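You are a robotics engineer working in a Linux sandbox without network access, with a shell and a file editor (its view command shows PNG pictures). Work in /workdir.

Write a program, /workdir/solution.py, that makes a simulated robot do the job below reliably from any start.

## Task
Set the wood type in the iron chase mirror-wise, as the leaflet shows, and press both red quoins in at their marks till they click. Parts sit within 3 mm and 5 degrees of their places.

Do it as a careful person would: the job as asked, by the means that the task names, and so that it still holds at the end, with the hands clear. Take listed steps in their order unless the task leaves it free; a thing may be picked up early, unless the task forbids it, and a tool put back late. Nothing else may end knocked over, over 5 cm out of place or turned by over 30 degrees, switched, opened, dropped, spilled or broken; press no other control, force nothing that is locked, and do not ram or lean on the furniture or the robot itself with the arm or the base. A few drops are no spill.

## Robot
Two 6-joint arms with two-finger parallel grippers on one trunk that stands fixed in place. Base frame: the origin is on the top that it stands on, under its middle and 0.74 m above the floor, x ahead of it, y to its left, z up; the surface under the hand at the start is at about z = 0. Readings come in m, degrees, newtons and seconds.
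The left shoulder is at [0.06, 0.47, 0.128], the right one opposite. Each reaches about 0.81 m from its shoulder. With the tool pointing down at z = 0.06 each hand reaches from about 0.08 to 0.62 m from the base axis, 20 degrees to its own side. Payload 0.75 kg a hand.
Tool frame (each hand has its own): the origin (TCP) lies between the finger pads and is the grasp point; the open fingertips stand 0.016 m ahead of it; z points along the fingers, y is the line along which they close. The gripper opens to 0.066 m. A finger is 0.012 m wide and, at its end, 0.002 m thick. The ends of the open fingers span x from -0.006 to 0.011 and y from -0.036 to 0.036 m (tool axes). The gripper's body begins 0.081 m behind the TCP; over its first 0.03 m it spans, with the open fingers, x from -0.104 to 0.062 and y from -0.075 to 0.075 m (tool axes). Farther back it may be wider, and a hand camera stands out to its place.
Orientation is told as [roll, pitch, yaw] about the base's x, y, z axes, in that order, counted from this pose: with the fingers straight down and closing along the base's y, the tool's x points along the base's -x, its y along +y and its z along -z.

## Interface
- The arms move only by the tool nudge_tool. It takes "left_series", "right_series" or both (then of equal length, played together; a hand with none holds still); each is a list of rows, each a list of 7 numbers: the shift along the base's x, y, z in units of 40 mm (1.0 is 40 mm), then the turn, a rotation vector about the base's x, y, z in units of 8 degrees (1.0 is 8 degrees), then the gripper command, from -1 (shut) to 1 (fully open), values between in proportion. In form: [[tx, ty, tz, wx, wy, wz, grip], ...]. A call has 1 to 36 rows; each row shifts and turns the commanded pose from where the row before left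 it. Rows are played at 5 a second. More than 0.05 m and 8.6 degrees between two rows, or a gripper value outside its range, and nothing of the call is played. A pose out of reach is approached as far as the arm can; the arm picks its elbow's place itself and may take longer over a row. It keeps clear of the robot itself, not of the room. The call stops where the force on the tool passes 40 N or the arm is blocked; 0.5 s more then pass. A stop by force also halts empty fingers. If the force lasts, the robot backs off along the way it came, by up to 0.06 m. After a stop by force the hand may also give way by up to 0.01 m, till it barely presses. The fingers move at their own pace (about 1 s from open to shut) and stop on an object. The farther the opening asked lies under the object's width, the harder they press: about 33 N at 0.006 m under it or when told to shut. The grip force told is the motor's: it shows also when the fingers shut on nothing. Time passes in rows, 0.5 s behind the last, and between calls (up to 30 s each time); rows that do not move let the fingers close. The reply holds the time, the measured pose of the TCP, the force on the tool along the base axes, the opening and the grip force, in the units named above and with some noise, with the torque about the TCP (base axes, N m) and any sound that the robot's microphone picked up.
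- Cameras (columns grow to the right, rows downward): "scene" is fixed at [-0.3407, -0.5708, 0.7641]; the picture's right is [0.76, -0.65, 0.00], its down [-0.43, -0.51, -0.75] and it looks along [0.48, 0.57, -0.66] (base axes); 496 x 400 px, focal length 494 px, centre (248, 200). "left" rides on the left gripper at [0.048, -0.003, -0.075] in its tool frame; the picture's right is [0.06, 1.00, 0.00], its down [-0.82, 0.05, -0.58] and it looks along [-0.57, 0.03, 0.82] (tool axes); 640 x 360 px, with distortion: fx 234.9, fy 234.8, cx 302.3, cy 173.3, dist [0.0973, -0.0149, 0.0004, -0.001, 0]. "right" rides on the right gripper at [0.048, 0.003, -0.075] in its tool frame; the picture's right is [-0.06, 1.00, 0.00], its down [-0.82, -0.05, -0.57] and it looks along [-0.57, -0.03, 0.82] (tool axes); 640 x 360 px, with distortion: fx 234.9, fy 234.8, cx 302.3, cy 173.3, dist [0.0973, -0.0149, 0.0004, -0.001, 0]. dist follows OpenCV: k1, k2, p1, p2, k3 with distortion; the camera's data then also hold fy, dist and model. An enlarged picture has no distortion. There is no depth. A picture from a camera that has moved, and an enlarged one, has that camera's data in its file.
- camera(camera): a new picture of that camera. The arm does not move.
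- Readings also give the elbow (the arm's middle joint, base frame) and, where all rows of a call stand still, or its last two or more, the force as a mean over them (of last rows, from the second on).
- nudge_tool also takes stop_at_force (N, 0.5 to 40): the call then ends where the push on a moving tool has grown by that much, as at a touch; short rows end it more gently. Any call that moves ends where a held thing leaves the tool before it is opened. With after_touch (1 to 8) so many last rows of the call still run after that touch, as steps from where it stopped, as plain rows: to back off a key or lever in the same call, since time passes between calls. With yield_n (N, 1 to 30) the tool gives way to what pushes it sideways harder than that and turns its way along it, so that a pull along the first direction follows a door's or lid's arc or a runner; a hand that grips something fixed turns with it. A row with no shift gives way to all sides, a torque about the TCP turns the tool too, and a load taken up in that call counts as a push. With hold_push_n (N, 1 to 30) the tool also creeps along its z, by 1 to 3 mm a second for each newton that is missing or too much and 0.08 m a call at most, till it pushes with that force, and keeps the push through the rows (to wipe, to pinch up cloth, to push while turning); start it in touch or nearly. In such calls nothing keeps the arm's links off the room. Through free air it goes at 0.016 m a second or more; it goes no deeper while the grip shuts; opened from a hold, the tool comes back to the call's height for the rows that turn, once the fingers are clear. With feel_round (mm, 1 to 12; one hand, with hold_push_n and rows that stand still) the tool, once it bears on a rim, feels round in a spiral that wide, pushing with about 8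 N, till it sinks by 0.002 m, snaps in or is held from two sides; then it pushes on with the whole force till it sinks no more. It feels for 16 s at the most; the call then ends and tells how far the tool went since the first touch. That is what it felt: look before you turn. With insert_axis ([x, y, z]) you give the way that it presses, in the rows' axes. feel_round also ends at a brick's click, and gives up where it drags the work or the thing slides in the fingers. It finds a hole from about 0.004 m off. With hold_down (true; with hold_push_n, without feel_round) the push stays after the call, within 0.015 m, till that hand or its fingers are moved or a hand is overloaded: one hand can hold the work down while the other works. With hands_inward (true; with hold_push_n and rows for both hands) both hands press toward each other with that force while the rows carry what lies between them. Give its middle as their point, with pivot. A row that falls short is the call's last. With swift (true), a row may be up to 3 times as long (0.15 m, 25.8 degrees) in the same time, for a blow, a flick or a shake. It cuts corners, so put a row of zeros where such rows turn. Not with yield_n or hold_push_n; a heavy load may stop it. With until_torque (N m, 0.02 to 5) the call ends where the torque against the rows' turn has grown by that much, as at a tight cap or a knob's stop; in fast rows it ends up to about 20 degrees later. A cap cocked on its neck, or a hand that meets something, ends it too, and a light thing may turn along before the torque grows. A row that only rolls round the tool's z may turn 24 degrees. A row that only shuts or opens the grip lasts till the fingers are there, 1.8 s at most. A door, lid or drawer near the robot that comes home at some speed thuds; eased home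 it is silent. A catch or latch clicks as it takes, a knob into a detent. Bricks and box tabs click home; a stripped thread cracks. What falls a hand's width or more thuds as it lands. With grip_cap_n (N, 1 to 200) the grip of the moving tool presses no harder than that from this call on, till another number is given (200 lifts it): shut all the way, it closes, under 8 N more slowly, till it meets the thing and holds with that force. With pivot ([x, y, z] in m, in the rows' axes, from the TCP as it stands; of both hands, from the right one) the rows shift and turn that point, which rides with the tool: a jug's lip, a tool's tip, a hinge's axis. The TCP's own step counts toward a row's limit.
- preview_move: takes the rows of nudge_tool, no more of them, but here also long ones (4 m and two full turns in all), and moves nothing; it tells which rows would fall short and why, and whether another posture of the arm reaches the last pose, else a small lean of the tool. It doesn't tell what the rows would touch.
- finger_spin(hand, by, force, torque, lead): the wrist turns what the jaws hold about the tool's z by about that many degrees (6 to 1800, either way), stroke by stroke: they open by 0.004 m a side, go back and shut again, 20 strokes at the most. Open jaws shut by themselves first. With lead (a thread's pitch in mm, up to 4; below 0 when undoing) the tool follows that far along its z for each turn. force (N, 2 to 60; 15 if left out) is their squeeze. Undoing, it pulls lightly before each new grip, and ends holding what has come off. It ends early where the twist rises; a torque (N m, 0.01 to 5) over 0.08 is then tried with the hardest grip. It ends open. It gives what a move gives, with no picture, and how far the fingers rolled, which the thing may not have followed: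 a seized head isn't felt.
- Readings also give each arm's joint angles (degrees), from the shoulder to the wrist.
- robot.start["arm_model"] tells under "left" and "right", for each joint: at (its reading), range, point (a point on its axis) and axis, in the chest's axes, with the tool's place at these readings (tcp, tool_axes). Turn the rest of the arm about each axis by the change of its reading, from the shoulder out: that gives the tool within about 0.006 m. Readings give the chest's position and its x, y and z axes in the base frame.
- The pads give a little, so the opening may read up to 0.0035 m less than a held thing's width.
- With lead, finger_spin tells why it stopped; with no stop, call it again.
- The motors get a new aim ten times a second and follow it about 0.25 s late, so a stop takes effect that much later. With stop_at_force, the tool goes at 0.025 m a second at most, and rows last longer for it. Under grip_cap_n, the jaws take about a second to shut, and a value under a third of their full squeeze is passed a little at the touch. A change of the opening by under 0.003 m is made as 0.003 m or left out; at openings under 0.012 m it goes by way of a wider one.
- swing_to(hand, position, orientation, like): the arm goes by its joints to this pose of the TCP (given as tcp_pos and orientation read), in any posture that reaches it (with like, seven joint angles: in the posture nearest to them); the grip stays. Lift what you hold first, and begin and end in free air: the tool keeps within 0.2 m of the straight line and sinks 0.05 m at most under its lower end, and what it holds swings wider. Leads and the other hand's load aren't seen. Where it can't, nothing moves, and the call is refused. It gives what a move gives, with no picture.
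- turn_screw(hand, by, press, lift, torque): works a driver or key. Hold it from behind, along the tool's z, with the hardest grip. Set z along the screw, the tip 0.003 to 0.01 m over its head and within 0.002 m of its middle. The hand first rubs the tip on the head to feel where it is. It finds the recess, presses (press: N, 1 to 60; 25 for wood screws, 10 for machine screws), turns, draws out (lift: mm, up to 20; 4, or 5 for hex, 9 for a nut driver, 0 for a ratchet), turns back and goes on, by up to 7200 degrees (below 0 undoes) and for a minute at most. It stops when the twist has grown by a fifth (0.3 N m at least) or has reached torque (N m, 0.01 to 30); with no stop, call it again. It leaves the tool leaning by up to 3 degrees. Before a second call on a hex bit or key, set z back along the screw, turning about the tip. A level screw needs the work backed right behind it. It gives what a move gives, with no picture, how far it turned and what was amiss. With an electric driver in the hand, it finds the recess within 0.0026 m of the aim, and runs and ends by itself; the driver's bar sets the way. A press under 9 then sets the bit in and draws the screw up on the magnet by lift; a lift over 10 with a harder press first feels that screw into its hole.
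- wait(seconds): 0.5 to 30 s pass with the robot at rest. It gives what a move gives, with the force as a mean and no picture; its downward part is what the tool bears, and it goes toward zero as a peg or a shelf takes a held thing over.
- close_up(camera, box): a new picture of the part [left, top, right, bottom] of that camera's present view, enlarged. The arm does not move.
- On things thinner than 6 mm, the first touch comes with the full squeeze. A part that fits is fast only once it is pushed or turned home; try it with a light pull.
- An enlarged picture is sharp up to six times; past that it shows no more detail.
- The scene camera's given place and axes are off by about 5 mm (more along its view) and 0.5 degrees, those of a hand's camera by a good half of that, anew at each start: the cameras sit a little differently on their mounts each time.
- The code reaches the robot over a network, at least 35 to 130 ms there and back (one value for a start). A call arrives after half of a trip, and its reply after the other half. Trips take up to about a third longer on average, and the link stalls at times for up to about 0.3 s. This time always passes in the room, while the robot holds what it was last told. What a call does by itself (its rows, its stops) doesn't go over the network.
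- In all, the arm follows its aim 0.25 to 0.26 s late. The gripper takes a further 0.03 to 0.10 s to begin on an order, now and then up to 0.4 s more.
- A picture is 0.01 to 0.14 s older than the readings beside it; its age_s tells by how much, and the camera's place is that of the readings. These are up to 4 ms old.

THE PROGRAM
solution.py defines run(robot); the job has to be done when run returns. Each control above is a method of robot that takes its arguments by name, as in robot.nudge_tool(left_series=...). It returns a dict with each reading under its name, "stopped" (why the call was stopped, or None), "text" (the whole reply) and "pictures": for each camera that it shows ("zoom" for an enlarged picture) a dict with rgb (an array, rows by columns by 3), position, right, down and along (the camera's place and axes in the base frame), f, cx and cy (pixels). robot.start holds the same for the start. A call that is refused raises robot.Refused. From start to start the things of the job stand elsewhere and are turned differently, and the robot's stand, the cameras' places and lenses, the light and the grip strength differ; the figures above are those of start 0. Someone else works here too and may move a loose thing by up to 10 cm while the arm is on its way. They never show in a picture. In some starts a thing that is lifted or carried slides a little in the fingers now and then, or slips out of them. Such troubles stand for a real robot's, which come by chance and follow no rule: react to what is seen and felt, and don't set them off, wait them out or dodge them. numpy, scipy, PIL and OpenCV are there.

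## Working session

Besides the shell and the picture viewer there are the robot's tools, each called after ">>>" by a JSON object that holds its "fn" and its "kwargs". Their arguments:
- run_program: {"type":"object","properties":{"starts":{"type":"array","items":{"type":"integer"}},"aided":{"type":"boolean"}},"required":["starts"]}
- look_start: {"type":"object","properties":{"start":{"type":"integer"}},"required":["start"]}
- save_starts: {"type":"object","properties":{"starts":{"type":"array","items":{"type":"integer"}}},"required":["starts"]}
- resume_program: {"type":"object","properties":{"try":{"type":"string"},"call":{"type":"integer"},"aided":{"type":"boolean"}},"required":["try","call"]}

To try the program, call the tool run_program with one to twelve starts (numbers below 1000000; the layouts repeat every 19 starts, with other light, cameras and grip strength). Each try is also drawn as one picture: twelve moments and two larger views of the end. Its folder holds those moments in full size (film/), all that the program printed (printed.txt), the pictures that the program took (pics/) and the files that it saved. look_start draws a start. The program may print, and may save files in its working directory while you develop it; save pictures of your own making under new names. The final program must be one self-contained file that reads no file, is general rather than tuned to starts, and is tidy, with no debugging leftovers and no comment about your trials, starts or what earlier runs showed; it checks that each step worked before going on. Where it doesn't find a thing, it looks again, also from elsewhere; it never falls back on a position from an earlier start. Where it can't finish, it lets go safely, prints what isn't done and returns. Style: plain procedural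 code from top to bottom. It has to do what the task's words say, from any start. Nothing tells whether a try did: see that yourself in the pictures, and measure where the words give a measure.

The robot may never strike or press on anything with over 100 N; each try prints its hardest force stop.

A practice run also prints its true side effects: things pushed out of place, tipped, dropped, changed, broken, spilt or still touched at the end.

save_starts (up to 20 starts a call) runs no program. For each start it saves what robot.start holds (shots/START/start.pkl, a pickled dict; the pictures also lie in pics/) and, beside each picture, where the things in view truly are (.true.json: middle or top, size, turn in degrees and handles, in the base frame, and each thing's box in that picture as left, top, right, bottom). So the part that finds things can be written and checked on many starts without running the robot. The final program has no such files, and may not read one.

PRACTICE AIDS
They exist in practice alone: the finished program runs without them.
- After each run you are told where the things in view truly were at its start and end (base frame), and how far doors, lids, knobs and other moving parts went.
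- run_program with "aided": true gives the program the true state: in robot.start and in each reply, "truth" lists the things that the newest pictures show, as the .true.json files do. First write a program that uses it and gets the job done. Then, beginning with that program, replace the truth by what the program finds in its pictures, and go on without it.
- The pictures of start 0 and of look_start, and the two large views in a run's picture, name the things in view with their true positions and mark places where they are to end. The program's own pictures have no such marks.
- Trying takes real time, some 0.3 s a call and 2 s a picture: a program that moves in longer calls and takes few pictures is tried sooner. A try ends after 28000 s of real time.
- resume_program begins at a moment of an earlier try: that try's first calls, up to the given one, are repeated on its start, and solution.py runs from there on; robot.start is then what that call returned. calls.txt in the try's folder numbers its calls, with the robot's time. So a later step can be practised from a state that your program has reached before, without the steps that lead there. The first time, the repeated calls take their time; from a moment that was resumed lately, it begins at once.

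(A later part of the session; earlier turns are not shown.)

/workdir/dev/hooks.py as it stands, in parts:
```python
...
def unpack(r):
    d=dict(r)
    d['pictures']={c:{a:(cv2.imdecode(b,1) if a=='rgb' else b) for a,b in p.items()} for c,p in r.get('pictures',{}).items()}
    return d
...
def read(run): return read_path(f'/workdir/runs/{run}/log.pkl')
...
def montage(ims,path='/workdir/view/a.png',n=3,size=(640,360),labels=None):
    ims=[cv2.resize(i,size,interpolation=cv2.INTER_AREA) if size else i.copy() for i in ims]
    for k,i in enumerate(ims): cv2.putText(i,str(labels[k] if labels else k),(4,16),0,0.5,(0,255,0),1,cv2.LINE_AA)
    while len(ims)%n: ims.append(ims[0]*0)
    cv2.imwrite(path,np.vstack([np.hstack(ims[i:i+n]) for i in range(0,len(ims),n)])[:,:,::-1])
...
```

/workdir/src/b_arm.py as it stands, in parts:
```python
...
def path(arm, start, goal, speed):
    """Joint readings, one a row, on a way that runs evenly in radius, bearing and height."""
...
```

>>> {"fn": "run_program", "kwargs": {"starts": [0,15], "aided": true}}

```text
start 0: the program ran to its end; ended at 790 s after 383 calls; force stops 0; side effects: none; picture: runs/014_start0/film.png
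truly, at the start (base frame, m): letter p block middle [0.109, -0.023, 0.012], turned 157.0 degrees; letter o block middle [0.318, 0.181, 0.012], turned 28.0 degrees; letter t block middle [0.366, -0.162, 0.012], turned 69.0 degrees; letter s block middle [0.446, 0.377, 0.012], turned -167.0 degrees; wide spacer middle [0.424, 0.047, 0.008], turned -162.0 degrees; ampersand block middle [0.289, -0.214, 0.012], turned 163.0 degrees; thin reglet middle [0.266, 0.317, 0.008], turned 141.0 degrees; letter p block middle [0.014, 0.31, 0.012], turned 65.0 degrees; letter r block middle [0.504, -0.312, 0.012], turned 177.0 degrees; letter i block middle [0.159, 0.295, 0.012], turned -111.0 degrees; letter n block middle [0.158, -0.152, 0.012], turned -13.0 degrees; letter t block middle [0.097, 0.174, 0.012], turned 144.0 degrees; letter s block middle [0.326, -0.283, 0.012], turned 133.0 degrees; narrow spacer middle [0.147, 0.074, 0.008], turned 179.0 degrees; thick reglet middle [0.056, -0.241, 0.008], turned -98.0 degrees; wedge quoin middle [0.386, 0.152, 0.008], turned -175.0 degrees
truly, at the end (base frame, m): letter p block middle [0.109, -0.023, 0.012], turned 157.0 degrees; letter o block middle [0.321, 0.175, 0.012], turned 27.0 degrees; letter t block middle [0.368, -0.165, 0.012], turned 68.0 degrees; letter s block middle [0.448, 0.37, 0.012], turned -169.0 degrees; wide spacer middle [0.424, 0.047, 0.008], turned -162.0 degrees; ampersand block middle [0.289, -0.216, 0.012], turned 162.0 degrees; thin reglet middle [0.267, 0.32, 0.008], turned 141.0 degrees; letter p block middle [0.019, 0.306, 0.012], turned 65.0 degrees; letter r block middle [0.501, -0.317, 0.012], turned 176.0 degrees; letter n block middle [0.158, -0.151, 0.012], turned -14.0 degrees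; letter t block middle [0.098, 0.176, 0.012], turned 145.0 degrees; letter s block middle [0.326, -0.283, 0.012], turned 133.0 degrees; narrow spacer middle [0.147, 0.072, 0.008], turned 178.0 degrees; thick reglet middle [0.052, -0.24, 0.008], turned -97.0 degrees; wedge quoin middle [0.392, 0.152, 0.008], turned -175.0 degrees; wedge quoin middle [0.452, -0.105, 0.008], turned 58.0 degrees
True
left 8 [ 0.7  0.1  0.5 -0.1  2.2  3.2] [281.2   2.6   0.6]
right 8 [ 0.2 -0.6  0.9  1.2 -1.3  0.4] [281.3   2.7   0.6]
17 ['narrow spacer', 'thick reglet', 'thin reglet', 'wedge quoin', 'wide spacer']
letter o block 41.0 41.0; letter s block 41.2 41.2; wide spacer 0.0 0.0; thin reglet 7.4 7.4; letter p block 41.0 41.0; letter i block 0.0 0.0; letter t block 41.2 41.2; narrow spacer 41.0 41.0; wedge quoin 42.8 42.8; letter t block 41.0 41.0; mpersand block 41.0 41.0; letter r block 41.0 41.0; letter n block 41.0 41.0; letter s block 41.2 41.2; thick reglet 0.0 0.0; wedge quoin 42.8 42.8;

start 15: the program crashed; ended at 587 s after 283 calls; force stops 1, the hardest at 42 N; side effects: type is still touched; picture: runs/014_start15/film.png
truly, at the start (base frame, m): letter p block middle [0.071, -0.18, 0.012], turned 129.0 degrees; letter o block middle [0.351, 0.273, 0.012], turned 78.0 degrees; letter t block middle [0.381, -0.367, 0.012], turned 39.0 degrees; letter s block middle [0.057, 0.093, 0.012], turned -63.0 degrees; ampersand block middle [0.293, -0.364, 0.012], turned 18.0 degrees; thin reglet middle [0.221, 0.157, 0.008], turned -1.0 degrees; letter p block middle [0.23, 0.279, 0.012], turned -24.0 degrees; letter r block middle [0.136, -0.355, 0.012], turned -78.0 degrees; letter i block middle [0.167, 0.091, 0.012], turned -21.0 degrees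; letter n block middle [0.418, -0.506, 0.012], turned -56.0 degrees; letter t block middle [0.125, 0.249, 0.012], turned -114.0 degrees; letter s block middle [0.362, -0.304, 0.012], turned -78.0 degrees; narrow spacer middle [0.198, 0.21, 0.008], turned -57.0 degrees; thick reglet middle [0.37, -0.433, 0.008], turned 3.0 degrees; wedge quoin middle [0.404, -0.067, 0.008], turned -47.0 degrees; wedge quoin middle [0.408, -0.202, 0.008], turned -11.0 degrees
truly, at the end (base frame, m): letter p block middle [0.072, -0.179, 0.012], turned 129.0 degrees; letter o block middle [0.355, 0.273, 0.012], turned 78.0 degrees; letter t block middle [0.381, -0.367, 0.012], turned 39.0 degrees; letter s block middle [0.057, 0.093, 0.012], turned -63.0 degrees; wide spacer middle [0.003, -0.107, 0.008], turned -127.0 degrees; ampersand block middle [0.292, -0.363, 0.012], turned 18.0 degrees; thin reglet middle [0.221, 0.157, 0.008], turned -1.0 degrees; letter p block middle [0.23, 0.28, 0.012], turned -23.0 degrees; letter r block middle [0.113, -0.305, 0.016], turned -47.0 degrees; letter i block middle [0.167, 0.091, 0.012], turned -21.0 degrees; letter n block middle [0.418, -0.506, 0.012], turned -56.0 degrees; letter t block middle [0.038, 0.297, 0.012], turned -114.0 degrees; letter s block middle [0.362, -0.304, 0.012], turned -78.0 degrees; narrow spacer middle [0.2, 0.211, 0.008], turned -57.0 degrees; thick reglet middle [0.37, -0.433, 0.008], turned 3.0 degrees; wedge quoin middle [0.404, -0.067, 0.008], turned -47.0 degrees
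True
left 8 [-0.  -0.1  0.7  1.   0.5  2.9] [ 234.3 -148.4    0.3]
right 6 [-0.6 -0.1  0.3 -0.   0.9  2.3] [ 232.6 -150.1    0.1]
18 ['narrow spacer', 'thick reglet', 'thin reglet', 'wedge quoin', 'wide spacer']
letter o block 41.2 41.2; thin reglet 7.5 7.5; letter p block 41.2 41.2; letter i block 41.2 41.2; letter t block 0.0 0.0; narrow spacer 41.2 41.2; letter p block 41.2 41.2; letter t block 41.2 41.2; mpersand block 41.2 41.2; letter r block 0.0 0.0; Traceback (most recent call last):
  File "<frozen runpy>", line 203, in _run_module_as_main
  File "<frozen runpy>", line 88, in _run_code
  File "solution.py", line 668, in run
    job=main(robot)
  File "solution.py", line 652, in main
    move(arm,g);r=max(t['size'])*500+6
    ~~~~^^^^^^^
  File "solution.py", line 237, in move
    play(arm, [tool_at(arm, q) for q in aims + [eased]])
    ~~~~^^^^^^^^^^^^^^^^^^^^^^^^^^^^^^^^^^^^^^^^^^^^^^^^
  File "solution.py", line 206, in play
    raise Trouble('the arm was stopped: %s' % reply['stopped'])
<run_path>.Trouble: the arm was stopped: stopped in row 8 (right hand): the force on the tool passed its limit at 42 N (the readings are from after the stop); the commanded pose is now the measured one
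```

```bash
cd /workdir; cat > dev/an4.py <<'EOF'
import sys; sys.path.insert(0,'/workdir/dev')
import hooks,pickle,numpy as np
L=hooks.read('014_start15')
P=[(i,hooks.unpack(r)['pictures']) for i,(n,k,r) in enumerate(L) if n=='close_up'][-7:]
for i,(n,k,r) in list(enumerate(L))[-12:]:
    if n=='nudge_tool': print(i,len(k['right_series']),r['right_tcp_pos'],r['right_orientation'],r['right_width'],r['right_wrist_force'],r['right_joint angles'])
print(L[-1][2]['text'][:200])
ims=[p['zoom']['rgb'] for i,p in P]
import cv2,glob
ims+=[cv2.imread(f)[:,:,::-1].copy() for f in sorted(glob.glob('runs/014_start15/film/*'))[-2:]]
hooks.montage(ims,labels=[i for i,p in P]+['f','f'])
EOF
python3 dev/an4.py; ls runs/014_start15/film
```

```text
272 34 [0.1272, -0.3489, 0.0797] [0.4, 3.0, -69.0] 0.0661 [-1.8, -0.5, -2.5] [57.8, -39.5, 0.0, 152.7, 2.5, 64.6, 125.7]
273 1 [0.1274, -0.3483, 0.08] [0.4, 3.1, -69.0] 0.0 [0.3, -0.6, -2.2] [57.8, -39.5, 0.0, 152.6, 2.5, 64.6, 125.7]
274 36 [0.1232, -0.3451, 0.0881] [1.0, 4.9, -111.0] 0.0 [2.8, 2.1, -5.1] [64.0, -42.6, 0.0, 152.5, -0.7, 65.1, 175.3]
275 36 [0.1127, -0.3337, 0.0799] [3.0, 4.5, -29.7] 0.0 [-1.1, -3.9, -0.6] [62.9, -38.5, 0.0, 152.4, 5.0, 63.1, 90.5]
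276 35 [0.1162, -0.3347, 0.0715] [1.9, 3.5, 36.5] 0.0 [-3.0, -0.5, -4.5] [62.9, -32.2, 0.0, 150.7, 3.7, 63.8, 24.8]
278 36 [0.1421, -0.3449, 0.0536] [5.1, 4.8, 13.4] 0.0 [-1.4, -0.5, 4.8] [47.5, -30.1, 0.0, 153.6, 8.2, 57.9, 29.8]
279 12 [0.1471, -0.3489, 0.0427] [4.8, 3.6, 31.4] 0.0 [3.0, 1.8, -2.1] [46.8, -27.1, 0.0, 154.2, 6.8, 55.3, 11.4]
280 1 [0.1473, -0.3484, 0.0429] [5.1, 3.5, 31.7] 0.0658 [0.2, 1.9, -2.4] [46.6, -27.1, 0.0, 154.2, 7.1, 55.2, 10.8]
281 16 [0.1478, -0.3484, 0.0427] [4.9, 3.5, 30.9] 0.0658 [0.8, -0.8, -3.1] [46.6, -27.1, 0.0, 154.2, 6.9, 55.2, 11.7]
282 28 [0.1478, -0.3483, 0.0429] [4.9, 3.5, 30.9] 0.0658 [1.0, -2.2, -3.7] [46.6, -27.1, 0.0, 154.2, 6.9, 55.2, 11.8]
283 36 [0.1012, -0.2919, 0.0371] [3.9, 1.2, 71.8] 0.0658 [2.7, 6.0, -1.4] [72.7, -19.1, 0.0, 149.6, 5.0, 50.8, -2.4]
time_s: 587.1
left_tcp_pos: [0.3454, 0.443, 0.1703]
left_orientation: [-1.0, -1.0, -1.8]
left_wrist_force: [0.3, -0.3, -0.7]
left_wrist_torque: [-0.03, -0.04, 0.01]
left_width: 0.0661
left_grip_force:
00_0s.png
01_24s.png
02_50s.png
03_78s.png
04_105s.png
05_144s.png
06_192s.png
07_242s.png
08_300s.png
09_401s.png
10_497s.png
11_587s.png
```

View /workdir/view/a.png

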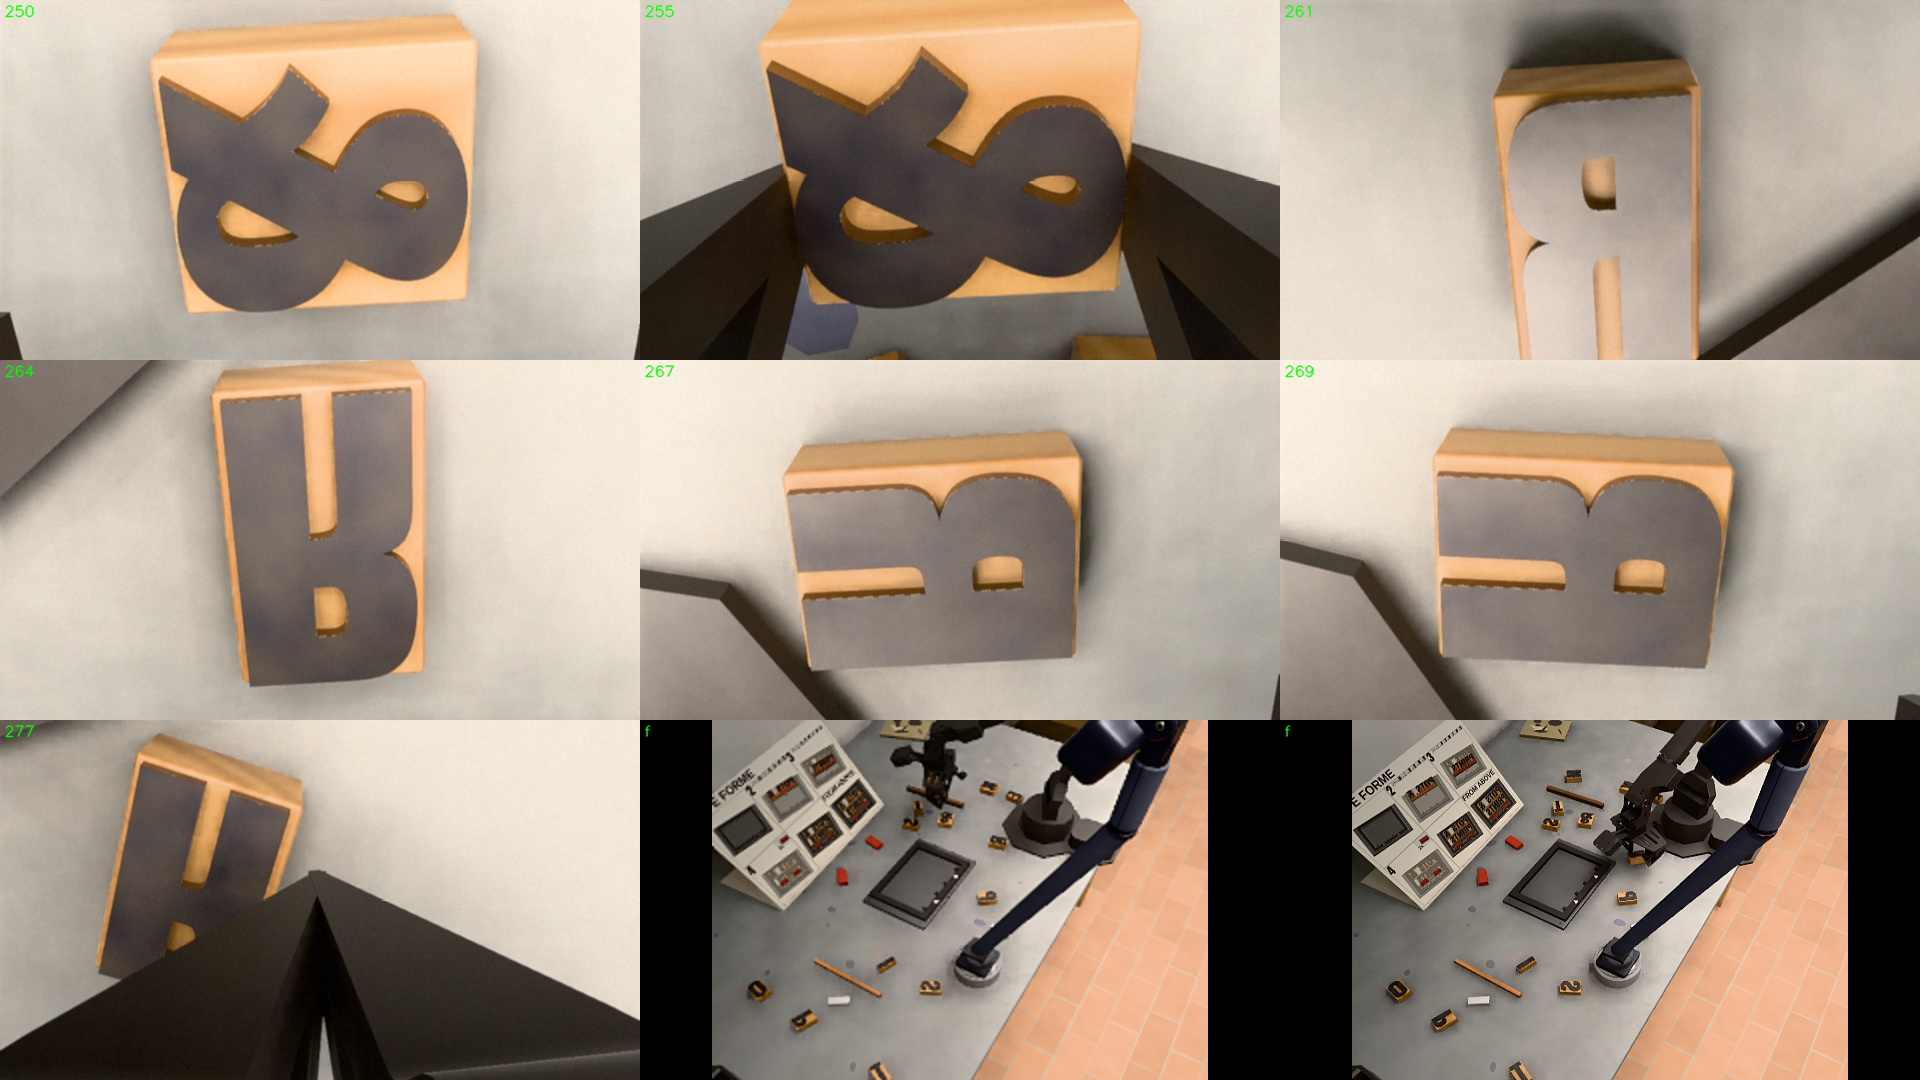

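```bash
cd /workdir; cat > dev/an4.py <<'EOF'
import sys; sys.path.insert(0,'/workdir/dev')
import hooks,pickle,numpy as np
for run in('014_start15','014_start0'):
    L=hooks.read(run);std=set(L[1][2])|{'truth','right_mean force','left_mean force'};n_=0
    for i,(n,k,r) in enumerate(L):
        if n=='nudge_tool' and set(r)-std:
            n_+=1
            if n_<9:print(i,[(a,r[a]) for a in set(r)-std],r['stopped'],r['left_tcp_pos'] if 'left_series' in k else r['right_tcp_pos'])
    print(run,n_)
print(L[5][2]['text'][:1500])
EOF
python3 dev/an4.py | cut -c1-520
```

```text
3 [("right joints allow a turn about the tool's z of", [170.0, -170.0])] None [0.3425, -0.4469, 0.172]
34 [("right joints allow a turn about the tool's z of", [170.0, -170.0])] None [0.2186, -0.5598, 0.1662]
36 [("right joints allow a turn about the tool's z of", [170.0, -170.0])] None [0.2425, -0.454, 0.1666]
38 [("right joints allow a turn about the tool's z of", [170.0, -170.0])] None [0.201, -0.3515, 0.1669]
40 [("right joints allow a turn about the tool's z of", [170.0, -170.0])] None [0.1077, -0.2919, 0.1658]
42 [("right joints allow a turn about the tool's z of", [170.0, -170.0])] None [-0.0034, -0.2968, 0.168]
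44 [("right joints allow a turn about the tool's z of", [200.0, -150.0])] None [0.0711, -0.1276, 0.1674]
46 [("right joints allow a turn about the tool's z of", [170.0, -170.0])] None [0.1892, -0.1515, 0.1662]
014_start15 84
3 [("right joints allow a turn about the tool's z of", [170.0, -170.0])] None [0.3435, -0.4448, 0.1718]
34 [("right joints allow a turn about the tool's z of", [170.0, -170.0])] None [0.2184, -0.5618, 0.1668]
36 [("right joints allow a turn about the tool's z of", [170.0, -170.0])] None [0.2437, -0.4537, 0.1652]
38 [("right joints allow a turn about the tool's z of", [170.0, -170.0])] None [0.2008, -0.3523, 0.1667]
40 [("right joints allow a turn about the tool's z of", [170.0, -170.0])] None [0.107, -0.293, 0.1662]
42 [("right joints allow a turn about the tool's z of", [170.0, -170.0])] None [-0.004, -0.2988, 0.166]
44 [("right joints allow a turn about the tool's z of", [200.0, -150.0])] None [0.0711, -0.1281, 0.1663]
46 [("right joints allow a turn about the tool's z of", [170.0, -170.0])] None [0.189, -0.1494, 0.1671]
014_start0 120
time_s: 7.9
left_tcp_pos: [0.2179, 0.5616, 0.1687]
left_orientation: [-0.1, 0.2, 30.1]
left_wrist_force: [3.8, 1.9, 0.2]
left_wrist_torque: [-0.01, -0.13, 0.01]
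left_width: 0.0661
left_grip_force: 0.0
left_joint angles: [-30.2, -33.0, 0.0, 131.4, 0.1, 81.9, -0.1]
left_elbow: [-0.0379, 0.413, 0.4119]
right_tcp_pos: [0.3438, -0.4442, 0.172]
right_orientation: [0.2, -1.1, 5.0]
right_wrist_force: [0.8, 0.6, -1.3]
right_wrist_torque: [-0.09, -0.04, -0.01]
right_width: 0.0661
right_grip_force: 0.0
right_joint angles: [5.1, -13.5, 0.0, 115.5, 0.2, 77.1, 0.0]
right_elbow: [0.048, -0.4711, 0.4341]
left joints allow a turn about the tool's z of: [170.0, -170.0]
chest position: [0.0002, -0.0, 0.128]
chest axes: [[1.0, 0.0, 0.0], [0.0, 1.0, 0.0], [0.0, 0.0, 1.0]]
```

```bash
cd /workdir; sed -i "s/if n=='nudge_tool' and set(r)-std:/if n=='nudge_tool' and [a for a in set(r)-std if 'allow' not in a]:/; s/for a in set(r)-std\],r/for a in set(r)-std if 'allow' not in a],r/; /L\[5\]/d" dev/an4.py; python3 dev/an4.py | cut -c1-620
```

```text
260 [('right hand out of reach, approached as far as the arm can', "row 2 (row 2: the arm would meet the robot's body; short by 0.006 m and 0.0 degrees)")] None [0.1334, -0.3507, 0.0975]
263 [('right hand out of reach, approached as far as the arm can', "row 3 (row 3: the arm would meet the robot's body; short by 0.015 m and 0.0 degrees)")] None [0.1397, -0.3499, 0.1]
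268 [('right hand out of reach, approached as far as the arm can', "row 3 (row 3: the arm would meet the robot's body; short by 0.001 m and 7.0 degrees)")] None [0.1347, -0.3571, 0.09]
270 [('right hand out of reach, approached as far as the arm can', 'row 7 (row 7: joint 6 at its end (1 is at the shoulder); short by 0.003 m and 8.0 degrees)')] None [0.1317, -0.3556, 0.0934]
274 [('right hand out of reach, approached as far as the arm can', 'row 6 (row 6: joint 6 at its end (1 is at the shoulder); short by 0.002 m and 6.0 degrees)')] None [0.1232, -0.3451, 0.0881]
281 [('right hand out of reach, approached as far as the arm can', "row 1 (row 1: the arm would meet the robot's body; short by 0.002 m and 7.0 degrees)")] None [0.1478, -0.3484, 0.0427]
282 [('right hand out of reach, approached as far as the arm can', "row 1 (row 1: the arm would meet the robot's body; short by 0.025 m and 4.0 degrees)")] None [0.1478, -0.3483, 0.0429]
283 [('stops so far', '1, the hardest at 42 N'), ('stopped in row 8 (right hand)', 'the force on the tool passed its limit at 42 N (the readings are from after the stop); the commanded pose is now the measured one')] stopped in row 8 (right hand): the force on the tool passed its limit at 42 N (the readings are from after the stop); the commanded pose is now the measured one [0.1012, -0.2919, 0.0371]
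014_start15 8
014_start0 0
```

```bash
cd /workdir; ls; ls src dev; wc -l src/*; cat dev/build.sh; cat src/a_head.py src/b_arm.py
```

```text
__pycache__
dev
pics
runs
shots
solution.py
src
start0
view
dev:
__pycache__
an1.py
an2.py
an3.py
an4.py
b5.pkl
b6.pkl
band.py
band2.py
build.sh
bundle.py
bundle2.py
chasefit.py
f1.pkl
f2.pkl
finger.py
finger2.py
fits5.pkl
grid.py
hooks.py
j13.pkl
kinfit.py
lib0.py
masks.pkl
mont.py
old13.py
sol.py
stiff.py
t1.py
t2.py
vis.py

src:
a_head.py
b_arm.py
c_see.py
d_chase.py
   73 src/a_head.py
  176 src/b_arm.py
  228 src/c_see.py
  151 src/d_chase.py
  628 total
#!/bin/bash
# build.sh [tail file]: joins the sources; with a tail file the result is a development build
cd /workdir; cat src/[a-y]_*.py > dev/sol.py
if [ -n "$1" ]; then cat dev/sol.py $1 > solution.py; else cp dev/sol.py solution.py; fi
python3 -m py_compile solution.py
"""Sets the wood type in the chase and locks it with the two quoins.

Lengths are in mm, angles in radians, poses are 4 x 4 matrices in the base frame.
The hand's frame lies between the fingertips: x toward its camera, y along the jaws, z up the fingers.
A part's frame lies in the middle of its foot: y along the side that is gripped, z up.
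The chase's frame lies in the middle of its floor: x toward the far wall, y to the left.
"""
from types import SimpleNamespace as Record

import cv2
import numpy as np
from scipy.spatial.transform import Rotation

DEG = np.pi / 180
X, Y, Z = np.eye(3)


class Trouble(Exception):
    """A step did not work."""


# ---------------------------------------------------------------- poses

def shift(x=0.0, y=0.0, z=0.0):
    T = np.eye(4)
    T[:3, 3] = x, y, z
    return T


def turn(vector):
    T = np.eye(4)
    T[:3, :3] = cv2.Rodrigues(np.asarray(vector, float))[0]
    return T


def twist(step):
    return shift(*step[:3]) @ turn(step[3:])


def untwist(T):
    return np.r_[T[:3, 3], Rotation.from_matrix(T[:3, :3]).as_rotvec()]


def inv(T):
    return np.linalg.inv(T)


def apply(T, points):
    return np.asarray(points) @ T[:3, :3].T + T[:3, 3]


def heading(T):
    """The turn of a pose about the vertical."""
    return np.arctan2(-T[0, 1], T[1, 1])


def apart(A, B):
    """The distance and the angle between two poses."""
    step = untwist(inv(A) @ B)
    return np.linalg.norm(step[:3]), np.linalg.norm(step[3:])


def sigmas(x, y, z, roll, pitch, yaw):
    """How far a pose may be off, given in mm and degrees, as columns of twists."""
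    return np.diag([x, y, z, roll * DEG, pitch * DEG, yaw * DEG])


def carried(T, spread):
    """The twists of one frame as those of another, in which it has the pose T."""
    spin = T[:3, :3] @ spread[3:]
    return np.r_[T[:3, :3] @ spread[:3] + np.cross(T[:3, 3], spin.T).T, spin]


# ---------------------------------------------------------------- the arms

LINKS = ((0, 0, 0), (0, 0, 0), (59.55, 0, 300), (0, 0, 300), (0, 0, 0), (0, 0, 0))
AXES = (Z, Y, Y, Z, Y, Z)
PALM = 199.8                                            # from the wrist to the TCP
TIPS = shift(3.67, 0, 16.35) @ turn(np.pi * X)          # the hand's frame in the tool's
LOWEST = np.array([-172, -100, 28, -172, 8, -172]) * DEG
HIGHEST = np.array([172, 67, 174, 172, 123, 172]) * DEG
STIFFNESS = np.array([43, 265, 227, 78, 37, 10.4]) * 1000       # N mm a radian
OPEN = 66.0

# What keeps a joint off its aim, as first guesses that every move improves: an error in the
# tracked aim (6), friction (6), sag of shoulder and elbow, shoulder friction that grows with load.
LAG = np.r_[np.zeros(6), 0.16, 0.5, 0.38, 0.12, 0.18, 0.17, 0.183, 0.115, 0.088]
LAG_DOUBT = np.r_[8, 8, 8, 1.5, 1.5, 1.5, 0.05, 0.2, 0.1, 0.04, 0.05, 0.05, 0.02, 0.03, 0.02] ** 2
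LAG_DRIFT = np.r_[0.15, 0.15, 0.2, 0.02, 0.02, 0.02, np.zeros(9)] ** 2
AIM_NOISE = np.r_[0.55, 0.55, 0.55, 0.14, 0.14, 0.14] ** 2


def joint_frames(arm, q):
    frames = [shift(*arm.shoulder)]
    for link, axis, angle in zip(LINKS, AXES, q):
        frames.append(frames[-1] @ shift(*link) @ turn(axis * angle))
    return frames[1:]


def tool_at(arm, q):
    return joint_frames(arm, q)[-1] @ shift(z=PALM)


def jacobian(arm, q):
    frames = joint_frames(arm, q)
    axes = np.array([T[:3, :3] @ axis for T, axis in zip(frames, AXES)])
    levers = apply(frames[-1], PALM * Z) - np.array([T[:3, 3] for T in frames])
    return np.r_[np.cross(axes, levers).T, axes.T]


def joints_for(arm, tool):
    """The joint angles that put the tool there, or as near as the arm reaches."""
    wrist = apply(tool, -PALM * Z) - arm.shoulder
    upper, fore = np.linalg.norm(LINKS[2]), np.linalg.norm(LINKS[3])
    kink = np.arctan2(LINKS[2][0], LINKS[2][2])
    bend = np.arccos(np.clip((wrist @ wrist - upper ** 2 - fore ** 2) / (2 * upper * fore), -1, 1))
    waist = np.arctan2(wrist[1], wrist[0])
    lean = (np.arctan2(np.hypot(*wrist[:2]), wrist[2]) - kink
            - np.arctan2(fore * np.sin(bend), upper + fore * np.cos(bend)))
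    R = (turn(Z * waist) @ turn(Y * (lean + bend + kink))).T @ tool
    return np.array([waist, lean, bend + kink, np.arctan2(R[1, 2], R[0, 2]),
                     np.arccos(np.clip(R[2, 2], -1, 1)), np.arctan2(R[2, 1], -R[2, 0])])


def hand_at(arm, q):
    """Where the hand truly is when the joints read q."""
    return tool_at(arm, q + arm.offset) @ TIPS


def joints_to(arm, hand):
    """What the joints read when the hand truly is there."""
    return joints_for(arm, hand @ inv(TIPS)) - arm.offset


def within_reach(arm, hand):
    q = joints_to(arm, hand)
    return bool(np.all((q > LOWEST) & (q < HIGHEST)))


def read_tool(arm, reply):
    T = shift(*np.array(reply[arm.name + '_tcp_pos']) * 1000)
    T[:3, :3] = Rotation.from_euler('xyz', reply[arm.name + '_orientation'], degrees=True).as_matrix()
    return T @ turn(np.pi * Y)


def take_readings(arm, reply):
    arm.q = joints_for(arm, read_tool(arm, reply))
    arm.hand = hand_at(arm, arm.q)
    arm.width = reply[arm.name + '_width'] * 1000


def new_arm(robot, name, side):
    arm = Record(robot=robot, name=name, side=side, shoulder=np.array([60, 470 * side, 128.0]),
                 offset=np.zeros(6), lag=LAG.copy(), doubt=np.diag(LAG_DOUBT), opening=OPEN)
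    take_readings(arm, robot.start)
    arm.aim = read_tool(arm, robot.start)
    arm.told_mount = inv(arm.aim @ TIPS) @ told_camera(robot.start['pictures'][name])
    arm.mount = arm.told_mount
    return arm


def lag_terms(arm, q, way):
    """Degrees by which each joint rests off its aim, for each unit of the entries of LAG."""
    frames = joint_frames(arm, q)
    outward = frames[0][:3, 0]
    elbow, wrist = ((frames[k][:3, 3] - arm.shoulder) @ outward / 1000 for k in (2, 3))
    tilt = 0.67 * frames[5][:3, 2] @ outward
    load = 7.36 * elbow + 11.8 * wrist + tilt
    terms = np.zeros((6, len(LAG)))
    terms[:, :6] = np.linalg.inv(jacobian(arm, q)) @ sigmas(1, 1, 1, 1, 1, 1) / DEG
    terms[:, 6:12] = -np.diag(way)
    terms[1, 12], terms[2, 13], terms[1, 14] = load, 11.8 * (wrist - elbow) + tilt, -way[1] * abs(load)
    return terms


def learn_lag(arm, way):
    """After a move through free air: a Kalman step on the joints that were sliding."""
    sliding = np.abs(way) > 0.9
    terms = lag_terms(arm, arm.q, way)[sliding]
    miss = (arm.q - joints_for(arm, arm.aim))[sliding] / DEG - terms @ arm.lag
    arm.doubt += np.diag(LAG_DRIFT)
    scatter = (terms @ arm.doubt @ terms.T + terms[:, :6] * AIM_NOISE @ terms[:, :6].T
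               + 0.05 ** 2 * np.eye(len(miss)))
    gain = arm.doubt @ terms.T @ np.linalg.inv(scatter)
    arm.lag += gain @ miss
    arm.doubt -= gain @ terms @ arm.doubt
    return miss @ np.linalg.solve(scatter, miss)


def play(arm, aims):
    """Sends the tool's aim through these poses; returns what was heard on the way."""
    rows = []
    for aim in aims:
        step = np.r_[(aim[:3, 3] - arm.aim[:3, 3]) / 40, untwist(aim @ inv(arm.aim))[3:] / (8 * DEG)]
        count = max(1, int(np.ceil(max(np.linalg.norm(step[:3]), np.linalg.norm(step[3:])))))
        rows += [[float(v) for v in (*step / count, 2 * arm.opening / OPEN - 1)]] * count
        arm.aim = aim
    heard = ''
    for first in range(0, len(rows), 36):
        reply = arm.robot.nudge_tool(**{arm.name + '_series': rows[first:first + 36]})
        take_readings(arm, reply)
        heard += reply['text']
        if reply['stopped']:
            arm.aim = read_tool(arm, reply)
            arm.doubt += np.diag(np.r_[LAG_DOUBT[:6], np.zeros(9)])
            raise Trouble('the arm was stopped: %s' % reply['stopped'])
    return heard


def path(arm, start, goal, speed):
    """Joint readings, one a row, on a way that runs evenly in radius, bearing and height."""
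    first, last = joints_to(arm, start), joints_to(arm, goal)
    ends = np.array([T[:3, 3] - arm.shoulder for T in (start, goal)])
    polar = np.c_[np.hypot(ends[:, 0], ends[:, 1]), np.arctan2(ends[:, 1], ends[:, 0]), ends[:, 2]]
    length = max(np.linalg.norm(ends[1] - ends[0]), 220 * apart(start, goal)[1], 220 * abs(last[5] - first[5]))
    steps = []
    for t in np.linspace(0, 1, int(length / (0.2 * speed)) + 2)[1:]:
        radius, bearing, height = polar[0] + t * (polar[1] - polar[0])
        hand = hand_at(arm, first + t * (last - first))
        hand[:3, 3] = arm.shoulder + (radius * np.cos(bearing), radius * np.sin(bearing), height)
        steps.append(joints_to(arm, hand))
    return steps


def move(arm, goal, speed=150, force=None):
    """Moves the hand there, leading each joint by its friction and sag.

    With a force (N, base axes), the hand is expected to touch something and presses on it so hard.
    """
    steps = path(arm, arm.hand, goal, speed)
    steps = np.array([arm.q] + steps)
    ways = np.tanh(np.diff(steps, axis=0) * min(len(steps) - 1, 4) / (0.08 * DEG))
    way = ways[-1]
    rows = [(steps[0], ways[0])] + list(zip(steps[1:], ways)) + [(steps[-1], way)] * 2
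    aims = [q - lag_terms(arm, q, w) @ arm.lag * DEG for q, w in rows]
    eased = steps[-1] - lag_terms(arm, steps[-1], way * (1, 0, 0, 1, 1, 1)) @ arm.lag * DEG
    play(arm, [tool_at(arm, q) for q in aims + [eased]])
    arm.aim = tool_at(arm, aims[-1])
    arm.surprise = learn_lag(arm, way)
    arm.aim = tool_at(arm, eased)
    arm.aim = shift(*arm.aim[:3, 3] + arm.lag[:3]) @ turn(arm.lag[3:6] * DEG) @ shift(*-arm.aim[:3, 3]) @ arm.aim
    arm.lag[:6] = 0


def set_jaws(arm, opening):
    arm.opening = min(opening, OPEN)
    play(arm, [arm.aim])
```

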